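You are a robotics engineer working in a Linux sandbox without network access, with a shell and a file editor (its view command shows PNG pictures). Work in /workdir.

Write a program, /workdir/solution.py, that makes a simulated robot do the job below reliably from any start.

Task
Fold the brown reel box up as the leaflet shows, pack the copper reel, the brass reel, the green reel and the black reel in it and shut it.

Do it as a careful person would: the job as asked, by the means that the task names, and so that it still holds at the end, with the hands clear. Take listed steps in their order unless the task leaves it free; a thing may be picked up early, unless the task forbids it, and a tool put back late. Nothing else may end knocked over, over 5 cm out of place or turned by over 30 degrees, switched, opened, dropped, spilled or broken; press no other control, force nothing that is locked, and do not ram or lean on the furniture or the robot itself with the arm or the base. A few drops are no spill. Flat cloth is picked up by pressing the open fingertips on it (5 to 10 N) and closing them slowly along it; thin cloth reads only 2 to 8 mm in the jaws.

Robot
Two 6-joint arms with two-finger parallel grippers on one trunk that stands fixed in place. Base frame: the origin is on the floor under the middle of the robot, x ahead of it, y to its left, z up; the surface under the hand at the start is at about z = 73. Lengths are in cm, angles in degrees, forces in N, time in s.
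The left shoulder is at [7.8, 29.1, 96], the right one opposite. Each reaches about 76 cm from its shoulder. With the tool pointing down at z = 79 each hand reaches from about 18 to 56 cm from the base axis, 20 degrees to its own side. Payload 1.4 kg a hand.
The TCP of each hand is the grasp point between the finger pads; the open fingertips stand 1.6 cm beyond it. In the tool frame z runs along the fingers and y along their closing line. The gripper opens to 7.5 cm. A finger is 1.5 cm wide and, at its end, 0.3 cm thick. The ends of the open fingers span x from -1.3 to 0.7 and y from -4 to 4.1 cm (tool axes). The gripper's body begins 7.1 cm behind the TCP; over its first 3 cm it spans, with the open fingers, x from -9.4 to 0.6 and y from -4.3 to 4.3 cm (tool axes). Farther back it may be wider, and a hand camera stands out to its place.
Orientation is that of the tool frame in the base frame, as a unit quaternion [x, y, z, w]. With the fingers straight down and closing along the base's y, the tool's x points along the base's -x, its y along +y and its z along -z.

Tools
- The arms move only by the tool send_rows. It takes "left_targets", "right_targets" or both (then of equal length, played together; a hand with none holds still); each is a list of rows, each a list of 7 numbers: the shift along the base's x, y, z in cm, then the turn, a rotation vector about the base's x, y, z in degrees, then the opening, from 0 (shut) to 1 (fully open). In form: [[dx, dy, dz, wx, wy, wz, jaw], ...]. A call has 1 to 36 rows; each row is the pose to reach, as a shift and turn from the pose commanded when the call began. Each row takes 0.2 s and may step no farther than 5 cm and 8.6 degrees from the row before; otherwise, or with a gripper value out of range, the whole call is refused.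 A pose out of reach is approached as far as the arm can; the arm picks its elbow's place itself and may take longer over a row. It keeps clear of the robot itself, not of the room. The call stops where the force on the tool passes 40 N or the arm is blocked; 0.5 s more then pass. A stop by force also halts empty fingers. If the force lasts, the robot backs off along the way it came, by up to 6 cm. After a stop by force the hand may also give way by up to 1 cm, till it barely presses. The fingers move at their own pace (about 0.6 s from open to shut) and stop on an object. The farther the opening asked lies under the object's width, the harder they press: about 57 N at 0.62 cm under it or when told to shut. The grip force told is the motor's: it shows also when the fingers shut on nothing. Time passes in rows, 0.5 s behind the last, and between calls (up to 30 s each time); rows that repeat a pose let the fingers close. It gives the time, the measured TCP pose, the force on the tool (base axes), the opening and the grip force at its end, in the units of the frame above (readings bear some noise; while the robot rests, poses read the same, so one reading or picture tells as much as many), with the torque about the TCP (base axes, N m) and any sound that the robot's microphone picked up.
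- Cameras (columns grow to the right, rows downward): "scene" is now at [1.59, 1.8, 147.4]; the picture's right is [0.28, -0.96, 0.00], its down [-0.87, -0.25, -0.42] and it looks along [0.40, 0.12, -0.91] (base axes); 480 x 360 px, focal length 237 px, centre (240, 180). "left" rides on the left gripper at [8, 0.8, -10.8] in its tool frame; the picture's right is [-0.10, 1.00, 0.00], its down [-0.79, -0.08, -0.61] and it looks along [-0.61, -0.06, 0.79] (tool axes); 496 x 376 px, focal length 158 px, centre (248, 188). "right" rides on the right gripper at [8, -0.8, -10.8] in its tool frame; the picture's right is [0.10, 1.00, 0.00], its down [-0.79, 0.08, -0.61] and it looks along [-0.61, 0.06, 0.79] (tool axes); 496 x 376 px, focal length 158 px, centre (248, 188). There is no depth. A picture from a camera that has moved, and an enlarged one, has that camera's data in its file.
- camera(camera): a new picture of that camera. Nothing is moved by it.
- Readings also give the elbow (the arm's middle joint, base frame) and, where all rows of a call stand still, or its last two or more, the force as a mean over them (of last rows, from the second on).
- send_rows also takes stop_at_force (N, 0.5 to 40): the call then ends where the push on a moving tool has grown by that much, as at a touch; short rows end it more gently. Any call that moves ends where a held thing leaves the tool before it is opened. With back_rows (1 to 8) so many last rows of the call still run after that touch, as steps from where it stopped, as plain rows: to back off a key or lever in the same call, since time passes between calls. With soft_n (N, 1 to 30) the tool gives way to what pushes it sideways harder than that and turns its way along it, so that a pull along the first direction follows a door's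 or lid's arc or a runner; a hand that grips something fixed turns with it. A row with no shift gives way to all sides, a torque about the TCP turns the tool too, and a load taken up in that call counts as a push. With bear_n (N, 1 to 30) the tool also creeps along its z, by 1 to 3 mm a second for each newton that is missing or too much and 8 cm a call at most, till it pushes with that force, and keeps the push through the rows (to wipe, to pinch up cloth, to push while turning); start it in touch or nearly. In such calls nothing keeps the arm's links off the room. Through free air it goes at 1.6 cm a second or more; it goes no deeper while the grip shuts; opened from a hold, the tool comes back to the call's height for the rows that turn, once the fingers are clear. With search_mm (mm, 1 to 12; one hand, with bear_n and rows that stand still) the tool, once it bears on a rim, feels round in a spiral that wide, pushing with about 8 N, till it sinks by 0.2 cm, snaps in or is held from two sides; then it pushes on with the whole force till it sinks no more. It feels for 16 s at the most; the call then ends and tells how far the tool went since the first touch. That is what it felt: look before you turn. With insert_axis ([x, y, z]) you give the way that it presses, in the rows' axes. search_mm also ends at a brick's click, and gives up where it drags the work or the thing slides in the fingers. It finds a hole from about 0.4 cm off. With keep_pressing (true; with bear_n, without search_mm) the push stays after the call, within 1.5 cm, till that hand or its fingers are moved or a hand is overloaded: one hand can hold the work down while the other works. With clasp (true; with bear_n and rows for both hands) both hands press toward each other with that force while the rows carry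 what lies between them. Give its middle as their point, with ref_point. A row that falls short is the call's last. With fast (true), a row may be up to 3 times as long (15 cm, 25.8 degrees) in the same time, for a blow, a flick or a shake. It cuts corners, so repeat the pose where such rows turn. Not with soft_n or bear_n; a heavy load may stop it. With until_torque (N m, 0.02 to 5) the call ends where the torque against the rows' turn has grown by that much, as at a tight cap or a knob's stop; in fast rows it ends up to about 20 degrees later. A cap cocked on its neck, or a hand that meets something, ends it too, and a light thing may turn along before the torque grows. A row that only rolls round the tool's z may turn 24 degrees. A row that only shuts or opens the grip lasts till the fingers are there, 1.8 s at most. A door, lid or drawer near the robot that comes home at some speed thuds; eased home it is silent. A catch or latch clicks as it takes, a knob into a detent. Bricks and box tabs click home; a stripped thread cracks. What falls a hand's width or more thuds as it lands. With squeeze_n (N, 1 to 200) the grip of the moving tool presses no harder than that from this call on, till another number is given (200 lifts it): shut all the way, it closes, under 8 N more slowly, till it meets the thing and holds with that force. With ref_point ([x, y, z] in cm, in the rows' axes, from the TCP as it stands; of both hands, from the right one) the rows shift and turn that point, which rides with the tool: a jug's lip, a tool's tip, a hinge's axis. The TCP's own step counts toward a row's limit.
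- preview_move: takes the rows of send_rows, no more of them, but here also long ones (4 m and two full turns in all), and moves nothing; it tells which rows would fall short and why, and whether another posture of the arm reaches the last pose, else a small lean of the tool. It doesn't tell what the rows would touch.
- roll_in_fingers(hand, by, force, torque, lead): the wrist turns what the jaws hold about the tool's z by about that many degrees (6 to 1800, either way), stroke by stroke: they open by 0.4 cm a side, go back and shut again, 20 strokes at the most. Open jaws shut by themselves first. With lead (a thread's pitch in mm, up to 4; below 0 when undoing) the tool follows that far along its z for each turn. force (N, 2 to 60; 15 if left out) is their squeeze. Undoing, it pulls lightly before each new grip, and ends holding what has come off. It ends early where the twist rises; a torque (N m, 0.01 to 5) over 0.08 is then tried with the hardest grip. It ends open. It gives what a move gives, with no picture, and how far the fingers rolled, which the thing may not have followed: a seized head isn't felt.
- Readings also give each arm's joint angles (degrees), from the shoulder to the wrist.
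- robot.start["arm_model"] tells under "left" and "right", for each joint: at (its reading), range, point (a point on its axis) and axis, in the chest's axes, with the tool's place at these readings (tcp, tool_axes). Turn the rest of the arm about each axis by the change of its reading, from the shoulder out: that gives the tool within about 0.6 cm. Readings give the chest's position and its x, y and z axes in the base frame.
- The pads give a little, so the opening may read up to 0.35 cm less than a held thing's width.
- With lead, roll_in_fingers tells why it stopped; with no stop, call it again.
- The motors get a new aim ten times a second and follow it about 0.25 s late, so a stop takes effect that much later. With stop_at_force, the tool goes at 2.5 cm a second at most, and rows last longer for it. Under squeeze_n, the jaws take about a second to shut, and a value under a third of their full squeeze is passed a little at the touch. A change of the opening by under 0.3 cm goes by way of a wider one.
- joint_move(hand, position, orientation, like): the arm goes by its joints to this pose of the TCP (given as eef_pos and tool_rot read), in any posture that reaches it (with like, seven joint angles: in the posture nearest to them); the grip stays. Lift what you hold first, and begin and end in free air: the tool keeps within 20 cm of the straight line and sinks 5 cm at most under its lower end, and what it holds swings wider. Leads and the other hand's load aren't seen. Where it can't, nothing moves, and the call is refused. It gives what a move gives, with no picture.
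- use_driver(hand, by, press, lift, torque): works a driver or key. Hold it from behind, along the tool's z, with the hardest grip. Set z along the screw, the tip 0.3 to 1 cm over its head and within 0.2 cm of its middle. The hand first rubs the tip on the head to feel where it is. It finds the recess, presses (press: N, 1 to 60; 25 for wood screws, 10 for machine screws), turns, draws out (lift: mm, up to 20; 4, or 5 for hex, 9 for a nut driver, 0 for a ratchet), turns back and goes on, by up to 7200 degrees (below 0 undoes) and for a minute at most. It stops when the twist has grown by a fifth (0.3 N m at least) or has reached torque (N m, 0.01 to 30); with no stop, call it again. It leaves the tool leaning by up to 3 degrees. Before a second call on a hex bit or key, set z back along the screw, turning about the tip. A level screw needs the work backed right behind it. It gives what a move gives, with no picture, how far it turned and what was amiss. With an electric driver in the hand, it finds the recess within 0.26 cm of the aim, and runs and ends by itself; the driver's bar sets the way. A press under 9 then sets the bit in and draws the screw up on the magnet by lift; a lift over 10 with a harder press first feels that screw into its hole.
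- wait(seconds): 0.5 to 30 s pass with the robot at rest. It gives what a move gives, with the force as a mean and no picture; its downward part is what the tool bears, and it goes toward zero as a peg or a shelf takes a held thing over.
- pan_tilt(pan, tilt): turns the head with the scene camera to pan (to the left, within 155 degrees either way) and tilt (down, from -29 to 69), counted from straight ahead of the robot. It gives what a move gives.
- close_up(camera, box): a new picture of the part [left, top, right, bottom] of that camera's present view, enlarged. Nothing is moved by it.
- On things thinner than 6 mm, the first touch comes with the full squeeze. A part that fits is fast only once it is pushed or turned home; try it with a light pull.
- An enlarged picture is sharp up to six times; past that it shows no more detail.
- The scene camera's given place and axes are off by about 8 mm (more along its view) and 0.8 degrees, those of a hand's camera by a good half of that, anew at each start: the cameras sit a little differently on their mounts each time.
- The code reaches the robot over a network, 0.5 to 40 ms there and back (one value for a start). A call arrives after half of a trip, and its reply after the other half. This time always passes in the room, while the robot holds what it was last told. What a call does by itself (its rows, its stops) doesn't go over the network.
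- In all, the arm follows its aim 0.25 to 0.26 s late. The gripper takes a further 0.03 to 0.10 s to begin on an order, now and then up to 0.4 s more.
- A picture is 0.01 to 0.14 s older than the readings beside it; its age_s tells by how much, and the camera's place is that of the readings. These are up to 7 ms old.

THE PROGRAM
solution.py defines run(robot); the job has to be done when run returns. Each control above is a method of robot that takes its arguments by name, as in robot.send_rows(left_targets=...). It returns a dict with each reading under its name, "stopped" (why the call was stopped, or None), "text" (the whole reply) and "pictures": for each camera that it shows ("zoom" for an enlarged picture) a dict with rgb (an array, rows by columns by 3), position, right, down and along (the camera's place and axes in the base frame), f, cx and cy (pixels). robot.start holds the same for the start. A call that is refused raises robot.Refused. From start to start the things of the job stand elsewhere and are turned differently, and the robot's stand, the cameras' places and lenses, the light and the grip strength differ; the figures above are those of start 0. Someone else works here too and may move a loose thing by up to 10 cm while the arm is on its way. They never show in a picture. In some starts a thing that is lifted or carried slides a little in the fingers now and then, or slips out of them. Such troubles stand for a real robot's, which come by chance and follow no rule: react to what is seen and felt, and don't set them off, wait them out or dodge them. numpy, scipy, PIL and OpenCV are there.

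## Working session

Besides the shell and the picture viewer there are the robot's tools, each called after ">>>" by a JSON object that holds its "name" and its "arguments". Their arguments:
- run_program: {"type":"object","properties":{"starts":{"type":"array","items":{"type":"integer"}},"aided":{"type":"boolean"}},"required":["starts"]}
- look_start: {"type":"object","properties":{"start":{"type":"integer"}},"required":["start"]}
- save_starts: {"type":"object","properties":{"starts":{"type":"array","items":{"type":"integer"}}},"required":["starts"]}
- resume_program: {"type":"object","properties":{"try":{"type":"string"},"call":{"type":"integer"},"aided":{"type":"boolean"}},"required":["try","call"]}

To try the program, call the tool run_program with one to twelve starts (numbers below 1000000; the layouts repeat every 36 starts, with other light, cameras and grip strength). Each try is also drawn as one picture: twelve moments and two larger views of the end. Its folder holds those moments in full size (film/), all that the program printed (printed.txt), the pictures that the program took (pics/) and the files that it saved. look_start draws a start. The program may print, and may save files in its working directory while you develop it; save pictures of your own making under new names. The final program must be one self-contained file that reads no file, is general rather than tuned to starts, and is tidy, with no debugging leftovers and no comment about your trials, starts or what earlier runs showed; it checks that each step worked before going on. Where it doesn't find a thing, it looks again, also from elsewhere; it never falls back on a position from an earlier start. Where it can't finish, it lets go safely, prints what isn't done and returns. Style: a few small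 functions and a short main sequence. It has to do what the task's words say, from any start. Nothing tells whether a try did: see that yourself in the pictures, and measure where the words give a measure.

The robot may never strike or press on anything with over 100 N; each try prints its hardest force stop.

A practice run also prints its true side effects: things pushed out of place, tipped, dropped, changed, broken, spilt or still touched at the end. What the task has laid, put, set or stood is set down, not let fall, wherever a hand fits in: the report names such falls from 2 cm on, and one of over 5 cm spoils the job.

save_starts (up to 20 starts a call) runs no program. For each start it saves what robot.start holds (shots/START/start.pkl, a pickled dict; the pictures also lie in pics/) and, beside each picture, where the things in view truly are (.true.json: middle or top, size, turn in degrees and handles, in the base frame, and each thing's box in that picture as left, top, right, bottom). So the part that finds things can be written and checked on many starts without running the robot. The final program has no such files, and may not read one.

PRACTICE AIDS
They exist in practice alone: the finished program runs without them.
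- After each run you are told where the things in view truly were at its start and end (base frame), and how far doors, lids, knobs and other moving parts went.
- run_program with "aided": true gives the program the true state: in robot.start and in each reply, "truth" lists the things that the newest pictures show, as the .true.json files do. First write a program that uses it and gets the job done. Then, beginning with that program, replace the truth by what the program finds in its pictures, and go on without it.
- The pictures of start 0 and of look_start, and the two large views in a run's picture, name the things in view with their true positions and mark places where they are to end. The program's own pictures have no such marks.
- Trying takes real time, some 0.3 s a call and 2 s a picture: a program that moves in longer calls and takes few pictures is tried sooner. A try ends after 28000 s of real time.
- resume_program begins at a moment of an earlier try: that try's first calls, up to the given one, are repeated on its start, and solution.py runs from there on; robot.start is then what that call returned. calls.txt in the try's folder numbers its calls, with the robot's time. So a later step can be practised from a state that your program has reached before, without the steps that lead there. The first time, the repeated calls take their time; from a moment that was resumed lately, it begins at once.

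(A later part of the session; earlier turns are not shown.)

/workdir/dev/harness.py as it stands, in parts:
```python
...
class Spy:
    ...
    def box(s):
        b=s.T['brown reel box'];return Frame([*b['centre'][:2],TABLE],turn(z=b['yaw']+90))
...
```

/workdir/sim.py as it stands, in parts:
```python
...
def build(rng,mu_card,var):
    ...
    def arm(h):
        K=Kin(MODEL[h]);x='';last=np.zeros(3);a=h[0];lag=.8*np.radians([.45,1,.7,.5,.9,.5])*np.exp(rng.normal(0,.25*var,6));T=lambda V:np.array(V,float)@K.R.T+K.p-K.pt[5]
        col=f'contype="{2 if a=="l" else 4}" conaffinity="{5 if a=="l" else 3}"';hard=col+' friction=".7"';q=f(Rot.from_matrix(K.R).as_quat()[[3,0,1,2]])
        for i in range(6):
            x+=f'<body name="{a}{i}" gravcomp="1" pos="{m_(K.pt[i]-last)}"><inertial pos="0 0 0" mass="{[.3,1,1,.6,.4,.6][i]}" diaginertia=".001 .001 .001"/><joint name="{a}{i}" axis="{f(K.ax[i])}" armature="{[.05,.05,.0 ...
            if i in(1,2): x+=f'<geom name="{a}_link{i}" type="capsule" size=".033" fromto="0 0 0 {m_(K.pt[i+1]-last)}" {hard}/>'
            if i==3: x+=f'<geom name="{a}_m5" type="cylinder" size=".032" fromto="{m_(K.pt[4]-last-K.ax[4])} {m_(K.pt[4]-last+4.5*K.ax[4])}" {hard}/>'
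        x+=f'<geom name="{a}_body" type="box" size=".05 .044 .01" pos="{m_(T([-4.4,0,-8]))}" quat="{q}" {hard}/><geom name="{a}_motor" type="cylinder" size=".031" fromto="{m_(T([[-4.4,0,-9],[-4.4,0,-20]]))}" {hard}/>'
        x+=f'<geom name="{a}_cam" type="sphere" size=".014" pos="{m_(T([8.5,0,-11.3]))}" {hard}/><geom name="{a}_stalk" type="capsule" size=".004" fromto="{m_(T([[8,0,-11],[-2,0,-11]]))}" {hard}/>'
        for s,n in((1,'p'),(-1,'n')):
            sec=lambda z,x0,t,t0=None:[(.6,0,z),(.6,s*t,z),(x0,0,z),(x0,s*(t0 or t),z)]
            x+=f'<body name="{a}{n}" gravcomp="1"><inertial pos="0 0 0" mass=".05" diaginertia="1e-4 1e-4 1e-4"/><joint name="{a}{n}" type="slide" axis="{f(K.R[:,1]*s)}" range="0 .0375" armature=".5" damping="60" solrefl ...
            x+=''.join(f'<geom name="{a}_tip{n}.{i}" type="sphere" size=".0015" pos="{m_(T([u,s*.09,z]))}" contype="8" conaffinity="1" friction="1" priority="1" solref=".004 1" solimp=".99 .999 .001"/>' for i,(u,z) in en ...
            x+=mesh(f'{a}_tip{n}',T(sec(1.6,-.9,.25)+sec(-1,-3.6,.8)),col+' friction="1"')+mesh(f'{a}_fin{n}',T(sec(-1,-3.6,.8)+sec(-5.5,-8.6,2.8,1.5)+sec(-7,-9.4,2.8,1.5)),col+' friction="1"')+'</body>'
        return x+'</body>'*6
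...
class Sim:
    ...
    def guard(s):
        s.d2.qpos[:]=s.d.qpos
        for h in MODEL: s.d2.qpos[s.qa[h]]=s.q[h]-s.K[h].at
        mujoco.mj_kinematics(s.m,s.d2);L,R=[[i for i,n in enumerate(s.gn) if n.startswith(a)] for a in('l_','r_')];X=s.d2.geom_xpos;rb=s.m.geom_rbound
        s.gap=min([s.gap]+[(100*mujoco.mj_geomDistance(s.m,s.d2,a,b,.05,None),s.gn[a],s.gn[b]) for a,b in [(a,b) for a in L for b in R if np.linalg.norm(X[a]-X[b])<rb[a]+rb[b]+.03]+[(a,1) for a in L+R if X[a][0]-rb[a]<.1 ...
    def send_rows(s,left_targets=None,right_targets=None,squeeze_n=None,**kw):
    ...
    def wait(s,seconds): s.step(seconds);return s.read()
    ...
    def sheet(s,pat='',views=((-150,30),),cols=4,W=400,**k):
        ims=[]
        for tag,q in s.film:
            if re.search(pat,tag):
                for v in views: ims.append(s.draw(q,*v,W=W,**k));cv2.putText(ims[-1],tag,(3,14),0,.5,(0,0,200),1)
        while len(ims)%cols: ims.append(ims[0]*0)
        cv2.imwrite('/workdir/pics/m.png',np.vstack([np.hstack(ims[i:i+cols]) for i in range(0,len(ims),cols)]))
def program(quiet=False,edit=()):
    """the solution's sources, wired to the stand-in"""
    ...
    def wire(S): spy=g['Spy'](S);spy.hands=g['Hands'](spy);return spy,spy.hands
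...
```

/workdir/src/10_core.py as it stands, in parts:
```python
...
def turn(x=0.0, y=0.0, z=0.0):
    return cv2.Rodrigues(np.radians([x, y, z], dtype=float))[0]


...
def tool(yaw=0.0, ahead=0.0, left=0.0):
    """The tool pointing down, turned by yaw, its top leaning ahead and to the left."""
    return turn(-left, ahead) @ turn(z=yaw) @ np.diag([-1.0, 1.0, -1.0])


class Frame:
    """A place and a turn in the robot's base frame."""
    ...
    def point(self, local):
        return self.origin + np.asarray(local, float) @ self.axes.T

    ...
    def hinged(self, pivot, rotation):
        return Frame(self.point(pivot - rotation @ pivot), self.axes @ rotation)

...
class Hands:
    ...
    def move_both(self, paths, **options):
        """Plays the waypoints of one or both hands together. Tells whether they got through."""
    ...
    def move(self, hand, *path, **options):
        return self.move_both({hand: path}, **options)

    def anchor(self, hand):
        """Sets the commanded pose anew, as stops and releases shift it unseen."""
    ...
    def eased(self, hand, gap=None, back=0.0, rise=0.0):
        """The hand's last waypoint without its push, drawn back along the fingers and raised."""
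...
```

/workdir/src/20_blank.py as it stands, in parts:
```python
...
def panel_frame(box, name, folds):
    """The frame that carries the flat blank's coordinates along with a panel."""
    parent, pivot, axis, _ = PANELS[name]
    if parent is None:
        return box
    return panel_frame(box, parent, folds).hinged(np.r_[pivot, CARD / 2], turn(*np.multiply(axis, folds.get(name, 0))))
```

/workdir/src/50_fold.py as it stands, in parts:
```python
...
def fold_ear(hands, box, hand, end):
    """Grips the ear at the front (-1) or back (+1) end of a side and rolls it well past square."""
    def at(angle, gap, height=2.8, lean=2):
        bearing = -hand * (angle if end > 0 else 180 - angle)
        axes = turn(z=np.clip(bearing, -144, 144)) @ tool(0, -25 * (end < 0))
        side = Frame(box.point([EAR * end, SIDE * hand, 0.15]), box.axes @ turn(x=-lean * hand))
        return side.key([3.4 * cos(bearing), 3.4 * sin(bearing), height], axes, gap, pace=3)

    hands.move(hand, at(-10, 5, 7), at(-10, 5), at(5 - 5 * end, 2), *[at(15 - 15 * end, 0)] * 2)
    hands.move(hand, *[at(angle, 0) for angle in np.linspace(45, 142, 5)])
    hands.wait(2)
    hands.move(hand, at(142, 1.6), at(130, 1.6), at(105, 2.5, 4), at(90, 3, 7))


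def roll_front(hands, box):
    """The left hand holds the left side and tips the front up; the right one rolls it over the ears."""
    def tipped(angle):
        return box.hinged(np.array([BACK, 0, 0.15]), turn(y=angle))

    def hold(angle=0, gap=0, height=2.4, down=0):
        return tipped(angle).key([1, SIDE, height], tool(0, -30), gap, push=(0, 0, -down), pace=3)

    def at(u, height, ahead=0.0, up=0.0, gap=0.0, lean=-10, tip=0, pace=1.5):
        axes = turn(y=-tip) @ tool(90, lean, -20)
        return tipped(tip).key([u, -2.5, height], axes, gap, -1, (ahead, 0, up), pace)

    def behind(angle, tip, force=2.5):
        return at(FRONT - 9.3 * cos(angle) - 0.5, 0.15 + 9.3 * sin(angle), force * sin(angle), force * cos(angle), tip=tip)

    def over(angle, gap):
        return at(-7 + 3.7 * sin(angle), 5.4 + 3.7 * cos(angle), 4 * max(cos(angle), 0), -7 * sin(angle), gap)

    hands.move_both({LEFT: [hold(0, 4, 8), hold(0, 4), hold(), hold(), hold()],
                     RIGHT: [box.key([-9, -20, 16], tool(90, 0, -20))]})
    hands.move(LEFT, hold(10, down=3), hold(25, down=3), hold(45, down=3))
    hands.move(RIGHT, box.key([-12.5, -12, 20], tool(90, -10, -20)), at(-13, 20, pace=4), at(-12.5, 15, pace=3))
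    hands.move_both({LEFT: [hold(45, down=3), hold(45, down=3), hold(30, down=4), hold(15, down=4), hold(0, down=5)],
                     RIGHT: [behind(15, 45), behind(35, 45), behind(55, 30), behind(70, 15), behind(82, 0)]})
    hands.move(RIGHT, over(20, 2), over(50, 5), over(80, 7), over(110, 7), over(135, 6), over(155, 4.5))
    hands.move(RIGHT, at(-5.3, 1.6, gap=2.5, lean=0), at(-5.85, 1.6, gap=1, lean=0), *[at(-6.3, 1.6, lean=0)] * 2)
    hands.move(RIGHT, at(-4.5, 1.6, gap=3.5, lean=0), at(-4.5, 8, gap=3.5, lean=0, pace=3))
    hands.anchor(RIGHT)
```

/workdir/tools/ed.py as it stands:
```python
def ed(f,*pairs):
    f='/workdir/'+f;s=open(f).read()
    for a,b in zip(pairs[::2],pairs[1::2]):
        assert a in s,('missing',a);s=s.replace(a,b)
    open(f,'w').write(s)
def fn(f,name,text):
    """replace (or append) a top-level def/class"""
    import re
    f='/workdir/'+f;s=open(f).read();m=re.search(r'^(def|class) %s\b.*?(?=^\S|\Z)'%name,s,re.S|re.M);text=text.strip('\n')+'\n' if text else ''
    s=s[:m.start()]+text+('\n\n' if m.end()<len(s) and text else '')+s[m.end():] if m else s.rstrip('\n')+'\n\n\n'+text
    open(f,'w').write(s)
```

View /workdir/pics/m.png

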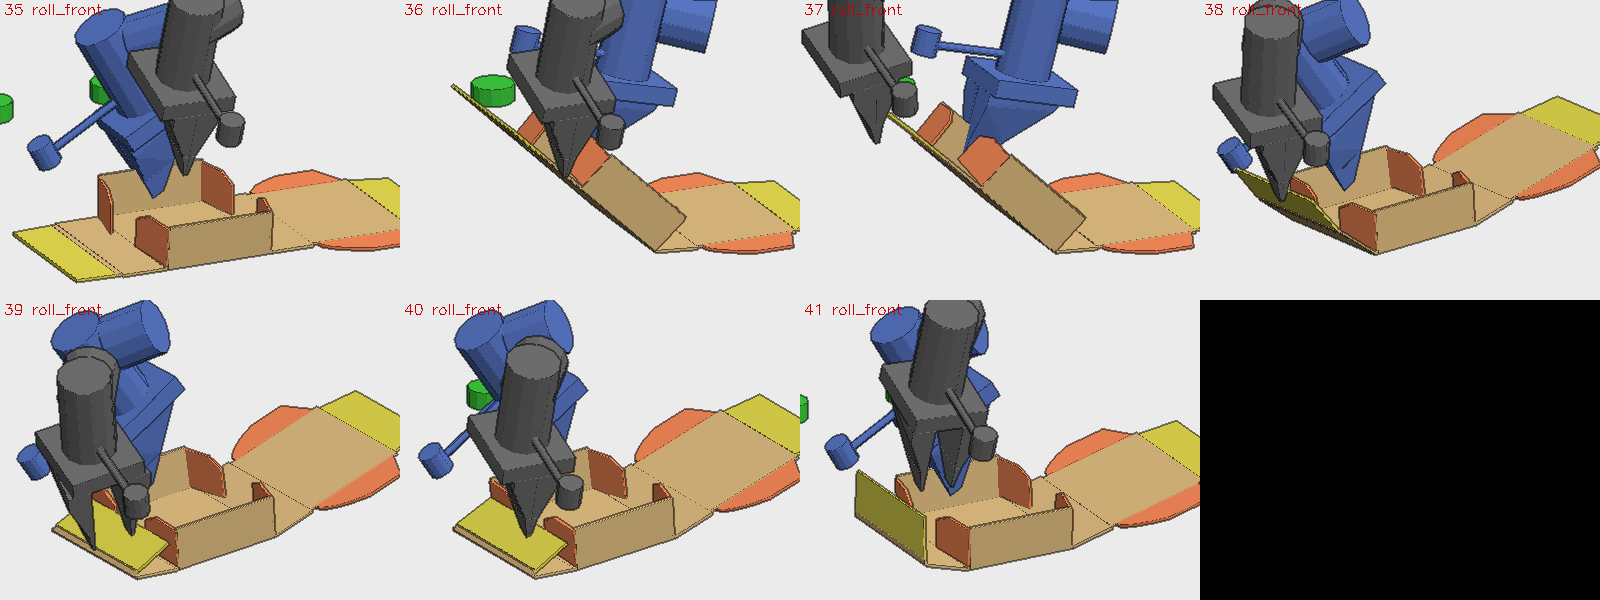

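```bash
cd /workdir && PYTHONPATH=tools python3 - <<'E'
from ed import *
ed('sim.py',"(100*mujoco.mj_geomDistance(s.m,s.d2,a,b,.05,None),","(100*mujoco.mj_geomDistance(s.m,s.d2,a,b,.05,None) or 9,","T([8.5,0,-11.3])","T([8.5,.8 if a==\"l\" else -.8,-11.3])")
fn('src/50_fold.py','roll_front','''
def roll_front(hands, box):
    """The left hand holds the left side and tips the front up; the right one rolls it over the ears."""
    def tipped(angle):
        return box.hinged(np.array([BACK, 0, 0.15]), turn(y=angle))

    def hold(angle=0, gap=0, height=2.4, down=0, back=0, lean=8):
        side = tipped(angle).hinged(np.array([0, SIDE, 0.15]), turn(x=-lean))
        return side.key([1, SIDE, height], tool(0, -28), gap, push=(-back, 0, -down) @ box.axes.T @ side.axes, pace=3)

    def at(u, height, ahead=0.0, up=0.0, gap=0.0, lean=-10, tip=0, pace=1.5):
        axes = turn(y=-tip) @ tool(90, lean, -20)
        return tipped(tip).key([u, -2.5, height], axes, gap, -1, (ahead, 0, up), pace)

    def behind(angle, tip, force=2.5):
        return at(FRONT - 9.3 * cos(angle) - 0.5, 0.15 + 9.3 * sin(angle), force * sin(angle), force * cos(angle), tip=tip)

    def over(angle, gap):
        return at(-7 + 3.7 * sin(angle), 5.4 + 3.7 * cos(angle), 4 * max(cos(angle), 0), -7 * sin(angle), gap)

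    hands.move_both({LEFT: [hold(0, 4, 8), hold(0, 4), hold(), hold(), hold()],
                     RIGHT: [box.key([-9, -20, 16], tool(90, 0, -20))]})
    hands.move(LEFT, hold(10, down=3), hold(25, down=3), hold(45, down=3))
    hands.move(RIGHT, box.key([-12.5, -12, 20], tool(90, -10, -20)), at(-13, 20, pace=4), at(-12.5, 15, pace=3))
    hands.move_both({LEFT: [hold(45, down=4), hold(45, down=5, back=2), hold(30, down=5, back=2), hold(15, down=5, back=2),
                            hold(0, down=5, back=2), hold(0, down=15, back=3, lean=0)],
                     RIGHT: [behind(15, 45), behind(35, 45), behind(55, 30), behind(70, 15), behind(82, 0)]})
    hands.move(RIGHT, over(20, 2), over(50, 5), over(80, 7), over(110, 7), over(135, 6), over(155, 4.5))
    hands.move(RIGHT, at(-5.3, 1.6, gap=2.5, lean=0), at(-5.85, 1.6, gap=1, lean=0), *[at(-6.3, 1.6, lean=0)] * 2)
    hands.move(RIGHT, at(-4.5, 1.6, gap=3.5, lean=0), at(-4.5, 7, gap=3.5, lean=0, pace=3))
    hands.anchor(RIGHT)
''')
E
cat > loc/u2.py <<'E'
import sys,time;sys.path.insert(0,'/workdir');from sim import *
globals().update(program());t=time.time()
S=Sim((33,0,0),rest=dict(LS=83,RS=83,LF=78,RF=77,LB=75,RB=75));spy,H=wire(S);spy.split=int(sys.argv[1])
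roll_front(H,spy.box())
S.film=S.film[-12:];S.sheet('roll_front',[(-115,20)],span=45,at=(2,0,10))
E
python3 loc/u2.py 6 | cut -c1-260 | sed 's/LS:l_tip.=5.//g' | tail -n 12
```

```text
#5 roll_front.12 t=7 box(35.1,0.1,5.0;-0/45) RS=81 RB=77 LB=78 BW=42 |l F12 w0.37/57  
#6 roll_front.6 t=9 |r F7 w-0.05  
#7 roll_front.12 t=10 |r F3 w-0.05  
#8 roll_front.6 t=11 box(36.6,-0.3,5.6;6/45) LS=89 LB=86 FW=13 WT=7 IW=6 BW=44 LW=3 |l F6 w0.37/57 |r F10 w-0.05 BW:LB=1   IW:r_tipn=4
#9 roll_front.12 t=13 box(34.5,-0.3,2.4;2/19) LS=83 RF=81 LF=82 RB=75 LB=76 FW=53 BW=19 LID=-0 LW=0 |l F10 w0.37/57 |r F6 w-0.05 IW:r_tipn=5   FW:LF=1
#10 roll_front.18 t=15 box(33.8,0.2,0.1;3/0) LS=85 RF=85 LF=87 FW=70 BW=17 |l F13 w0.37/57 |r F5 w-0.05 IW:r_tipn=6   GAP1.7,l_cam,plate
#11 roll_front.24 t=15 LS=89 LF=88 BW=12 |l F18 w0.37/57 |r F5 w-0.05 IW:r_tipn=4   BW:LB=5 GAP1.4,l_cam,plate
#12 roll_front.6 t=17 RF=91 LF=90 FW=90 WT=15 IW=10 |r F33 w5.96 FW:LF=3 IW:r_tipn=24 BW:LB=5   IW:l_body=11 GAP1.0,l_m5,r_body
#13 roll_front.12 t=18 RS=90 RF=89 FW=88 WT=101 IW=27 BW=10 |r F14 w5.27/2 RF:WT=2 IW:l_body=17 IW:r_tipn=39 BW:LB=7   FW:RF=1 IW:RF=11 IW:LF=14 BW:RB=4 LF:WT=1 GAP1.4,l_cam,plate
#14 roll_front.18 t=19 |r e2.6,0.2,1.7 F14 w4.52/2 FW:RF=1 RF:WT=3 IW:r_tipn=9 BW:LB=6   LF:WT=4 BW:RB=1 GAP1.4,l_cam,plate
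#15 roll_front.6 t=20 WT=90 IW=90 |r e1.2,0.5,1.3 F13 w1.04/57 LF:WT=5 RF:WT=10 IW:LF=8 IW:RF=5 IW:r_tipn=58 BW:LB=7 BW:RB=2   FW:LF=1 FW:r_tipp=57 FW:RF=1 B:IW=27 CLICK=1 GAP1.4,l_cam,plate
#16 roll_front.6 t=21 RS=88 FW=90 |r F2 w3.50 FW:LF=1 FW:RF=1 FW:r_tipp=56 IW:LF=8 IW:RF=4 IW:r_tipn=57 BW:LB=7   RF:WT=1 GAP-0.6,l_m5,r_body
```

View /workdir/pics/m.png

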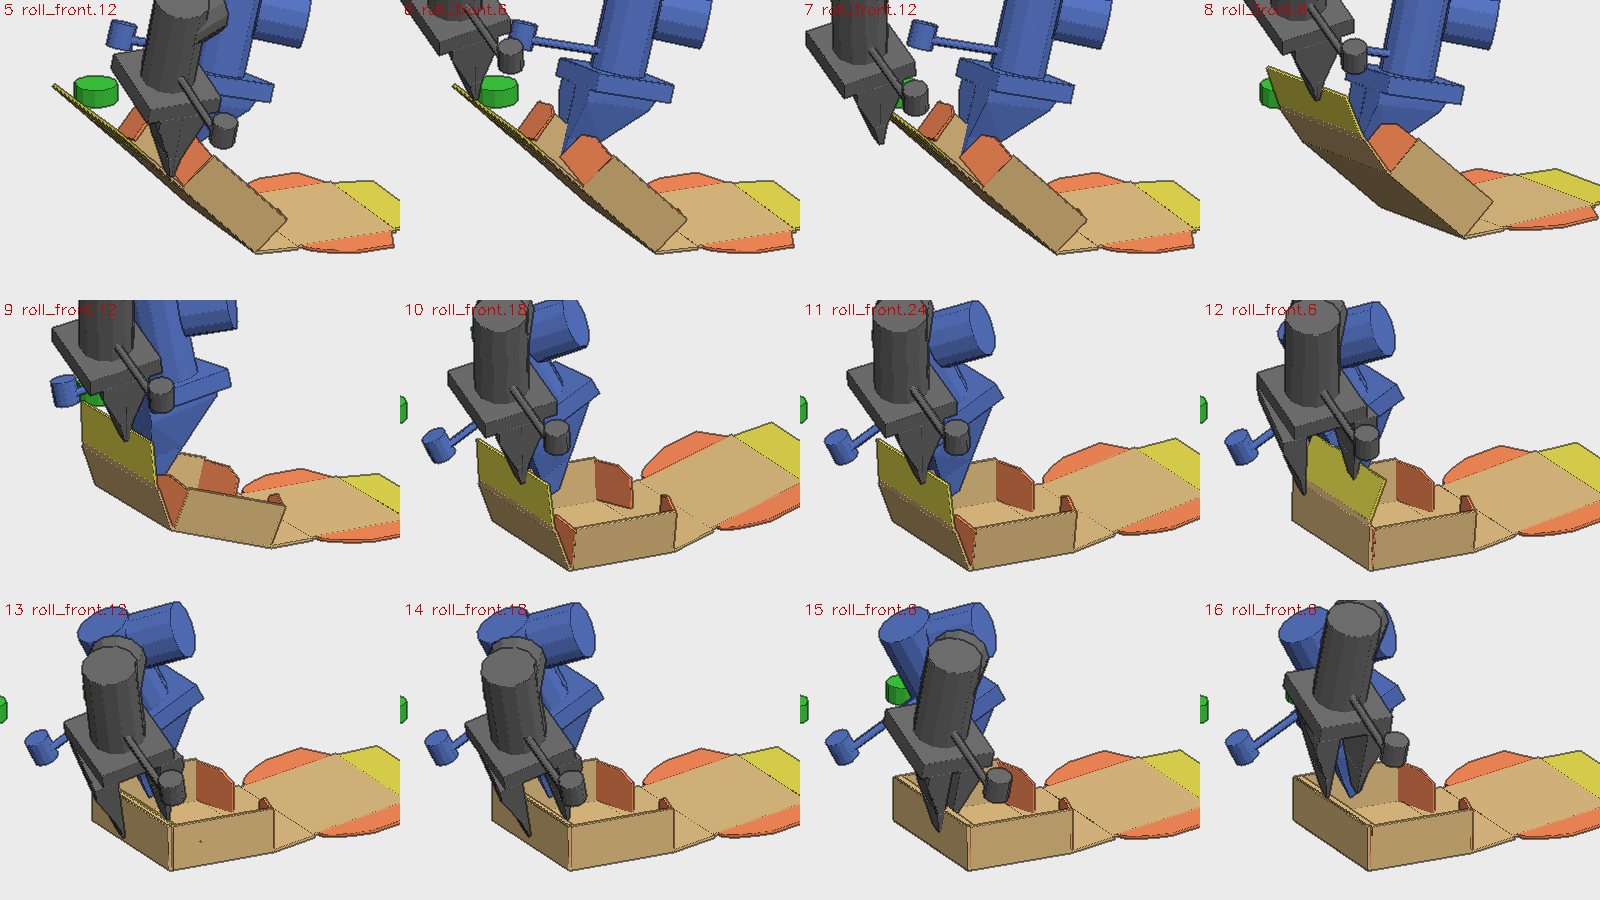

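```bash
cd /workdir
PYTHONPATH=tools python3 - <<'E'
from ed import *
ed('src/50_fold.py',"side.key([1, SIDE, height]","side.key([3.2, SIDE, height]","hold(0, down=15, back=3, lean=0)","hold(-1.5, down=15, back=3, lean=0)",
"""    hands.move(RIGHT, at(-4.5, 1.6, gap=3.5, lean=0), at(-4.5, 7, gap=3.5, lean=0, pace=3))
    hands.anchor(RIGHT)
""","""    hands.move(LEFT, hold(lean=0))
    hands.move(LEFT, hold(gap=2.5, lean=0), hold(gap=2.5, lean=3), hold(0, 2.5, 8))
    hands.anchor(LEFT)
""",
"""np.linspace(45, 142, 5)])
    hands.wait(2)
    hands.move(hand, at(142, 1.6), at(130, 1.6), at(105, 2.5, 4), at(90, 3, 7))""","""np.linspace(45, most, 5)])
    hands.wait(dwell)
    hands.move(hand, at(most - 5, 1), at(130, 1.6), at(108, 2.5, 4), at(95, 3, 7))""",
"np.clip(bearing, -144, 144)","np.clip(bearing, -most, most)",
"    def at(angle, gap, height=2.8, lean=2):","    most, dwell = (153, 5) if end > 0 else (142, 1.5)\n\n    def at(angle, gap, height=2.8, lean=2):")
fn('src/50_fold.py','raise_back','''
def raise_back(hands, box):
    """The left hand lifts the lid by its wing till the back wall stands, and grips it there."""
    def at(angle, v=10.8, gap=4.0, force=0.0, finger=1):
        tip = panel_frame(Frame([0, 0, 0]), "back", {"back": angle}).point([18, v, 0.15])
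        return box.key(tip, tool(-max(angle, 15), -6, 57), gap, finger, (-force * sin(angle), 0, force * cos(angle)), 3)

    hands.move(LEFT, box.key([12, 19, 9], tool(-15, -6, 40), 4), at(20, 15), at(6, 14.5), at(6),
               *[at(angle, force=2.5) for angle in (20, 40, 60, 75, 90)],
               at(90, 7.4, force=2), *[at(90, 7.4, 0, finger=0)] * 3)
''')
fn('src/50_fold.py','crease','''
def crease(hands, box, hand, hinge, outward, axes):
    """One finger rolls a wing or the flap of the upright lid round its crease; the jaws press it flat."""
    def at(angle, gap, force=0.0, radius=3.1, pace=1.5):
        along = np.multiply(outward, cos(angle)) + [-sin(angle), 0, 0]
        across = np.multiply(outward, -sin(angle)) + [-cos(angle), 0, 0]
        return box.key(hinge + radius * along, axes, gap, -hand, force * across, pace)

    hands.move(hand, at(-18, 0, radius=7.5, pace=4), at(-35, 0, radius=3.6), at(0, 0, 4), at(30, 2, 5), at(55, 5, 5),
               at(80, 6.5, 5), at(110, 6.5, 4), at(135, 5.5, 3), at(155, 3.5, 1), at(168, 1.5), *[at(177, 0)] * 2)
''')
fn('src/50_fold.py','let_go','''
def let_go(hands, hand, gap, back, ahead=0.0):
    """Opens the jaws and draws the hand back along its fingers."""
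    opened, away = hands.eased(hand, gap), hands.eased(hand, gap, back)
    opened[FINGER] = away[FINGER] = ahead
    hands.move(hand, opened, opened, away)
    hands.anchor(hand)
''')
fn('src/50_fold.py','fold_wing','''
def fold_wing(hands, box, hand):
    crease(hands, box, hand, np.array([BACK, WING * hand, 12.8]), [0, hand, 0], tool(-90 * hand, -6, 57 * hand))
    let_go(hands, hand, 4, 7, 0.5 * hand)
''')
fn('src/50_fold.py','fold_flap','''
def fold_flap(hands, box):
    crease(hands, box, RIGHT, np.array([BACK, -3.5, 17.55]), [0, 0, 1], tool(90, 0, -25))
''')
E
cat > loc/u2.py <<'E'
import sys,time;sys.path.insert(0,'/workdir');from sim import *
globals().update(program());t=time.time()
S=Sim((33,0,0),rest=dict(LS=83,RS=83,LF=78,RF=77,LB=88,RB=88));spy,H=wire(S)
roll_front(H,spy.box());box=spy.box();spy.split=int(sys.argv[1]);S.film=[]
raise_back(H,box);let_go(H,-1,3.5,6);H.move(-1,box.key([0,-18,13],tool(90,-6,-45)));fold_wing(H,box,-1);H.move(-1,box.key([9,-12,24],tool(90,0,-40)));fold_flap(H,box);let_go(H,1,3,8);fold_wing(H,box,1);let_go(H,-1,4,6,-.5)
S.sheet('raise|crease|let',[(-140,20)],span=45,at=(2,0,10))
E
python3 loc/u2.py 0 | sed 's/[A-Z]*:._tip.=5[5-9]//g' | cut -c1-230 | tail -n +4
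```

```text
#4 roll_front t=12 box(33.9,0.0,0.0;3/0) RS=80 LS=89 RF=85 LF=88 FW=69 WT=8 IW=7 BW=17 LID=-1 |l F18 w0.37/57 |r e-0.1,-0.4,-0.1 F5 w-0.05   IW:r_tipn=5 FW:LF=1
#5 roll_front t=15 RS=90 RF=89 LF=89 FW=89 WT=103 IW=24 |r e2.7,0.1,1.8 F15 w4.52/2 FW:LF=4 FW:RF=1 IW:r_tipn=10   RF:WT=7 IW:RF=7 IW:LF=5 LF:WT=4 GAP1.9,r_finp,plate
#6 roll_front t=17 box(33.6,0.0,0.0;2/0) RS=88 WT=90 IW=90 |r e1.1,0.4,1.2 F13 w1.04/57 FW:LF=5 FW:RF=3 LF:WT=6 RF:WT=7 IW:LF=9 IW:RF=5  LS:l_tipp=127 LS:l_tipn=148  B:IW=32 CLICK=1
#7 roll_front t=18 |l e0.4,0.1,-0.2 F6 w0.37/57 FW:LF=1 FW:RF=1  IW:LF=9 IW:RF=5    GAP1.7,l_body,r_body
#8 roll_front t=19 |l F6 w2.50 FW:LF=1 FW:RF=1  IW:LF=8 IW:RF=4  LS:l_tipp=22 LS:l_tipn=22 GAP1.7,l_body,r_body
#9 raise_back t=25 box(33.8,-0.0,0.2;-0/1) FW=90 BW=83 LID=11 LW=4 |l e0.3,0.6,-0.4 F5 w0.41/57 FW:LF=3 FW:RF=2  RF:WT=1 IW:LF=6 IW:RF=6  LW:l_finp=4 LW:l_tipp=36 LID:l_finp=2 LID:l_tipp=22 
#10 let_go t=26 box(33.9,-0.9,0.4;3/3) BW=80 LW=0 |r F3 w3.50 FW:LF=1 FW:RF=1  RF:WT=1 IW:LF=4 IW:RF=4  LID:l_tipp=31  LW:l_tipp=36 LF:WT=1 LW:l_tipn=28
#11 <module> t=27 |r F7 w-0.05 LID:l_tipp=24 LID:l_tipn=35 LW:l_tipp=33 LW:l_tipn=22
#12 crease t=32 box(31.4,-0.1,0.0;-1/0) BW=78 LID=14 RW=4 LW=4 |r e1.6,-0.4,0.6 F8 w-0.05 LID:l_tipp=26 LID:l_tipn=65  LW:l_tipn=25 RW:r_finp=15 LW:l_finn=1 RW:r_tipp=5 FL:r_finp=3
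#13 let_go t=34 box(30.8,-0.6,0.3;-4/2) LW=6 |r e0.9,0.1,0.6 F5 w3.99 LF:WT=1 LID:l_tipp=13 LID:l_tipn=65  RW:r_finp=4 FL:r_finp=2 RW:r_tipp=1
#14 <module> t=35 box(32.2,-1.2,0.3;3/2) RW=0 LW=0 |r F9 w-0.05 LF:WT=1   RW:r_tipp=3 LID:l_tipp=37 
#15 crease t=40 box(30.7,-1.0,0.1;1/0) BW=73 LID=18 FL=4 |r e1.5,-0.1,0.7 F9 w-0.05 LID:l_tipp=15   LW:l_tipn=32 FL:r_finp=13 FL:r_tipp=1 LW:l_finn=2
#16 let_go t=41 box(22.9,4.4,0.7;-17/5) BW=50 LID=7 FL=0 |l F4 w3.00 LF:WT=1 RF:WT=1 LID:l_tipn=23 FL:r_finp=3 LW:l_tipp=21 LW:l_tipn=3 LW:l_finp=2
#17 crease t=46 box(16.8,2.3,0.0;-10/0) BW=43 LID=4 |l F6 w-0.05 LF:WT=1 RF:WT=1 LW:l_tipn=1
#18 let_go t=47 box(16.1,2.1,0.0;-13/0) |l F4 w4.00 
#19 let_go t=49 box(15.7,2.2,0.0;-13/0) |r e0.2,0.0,0.5 F2 w4.00 
```

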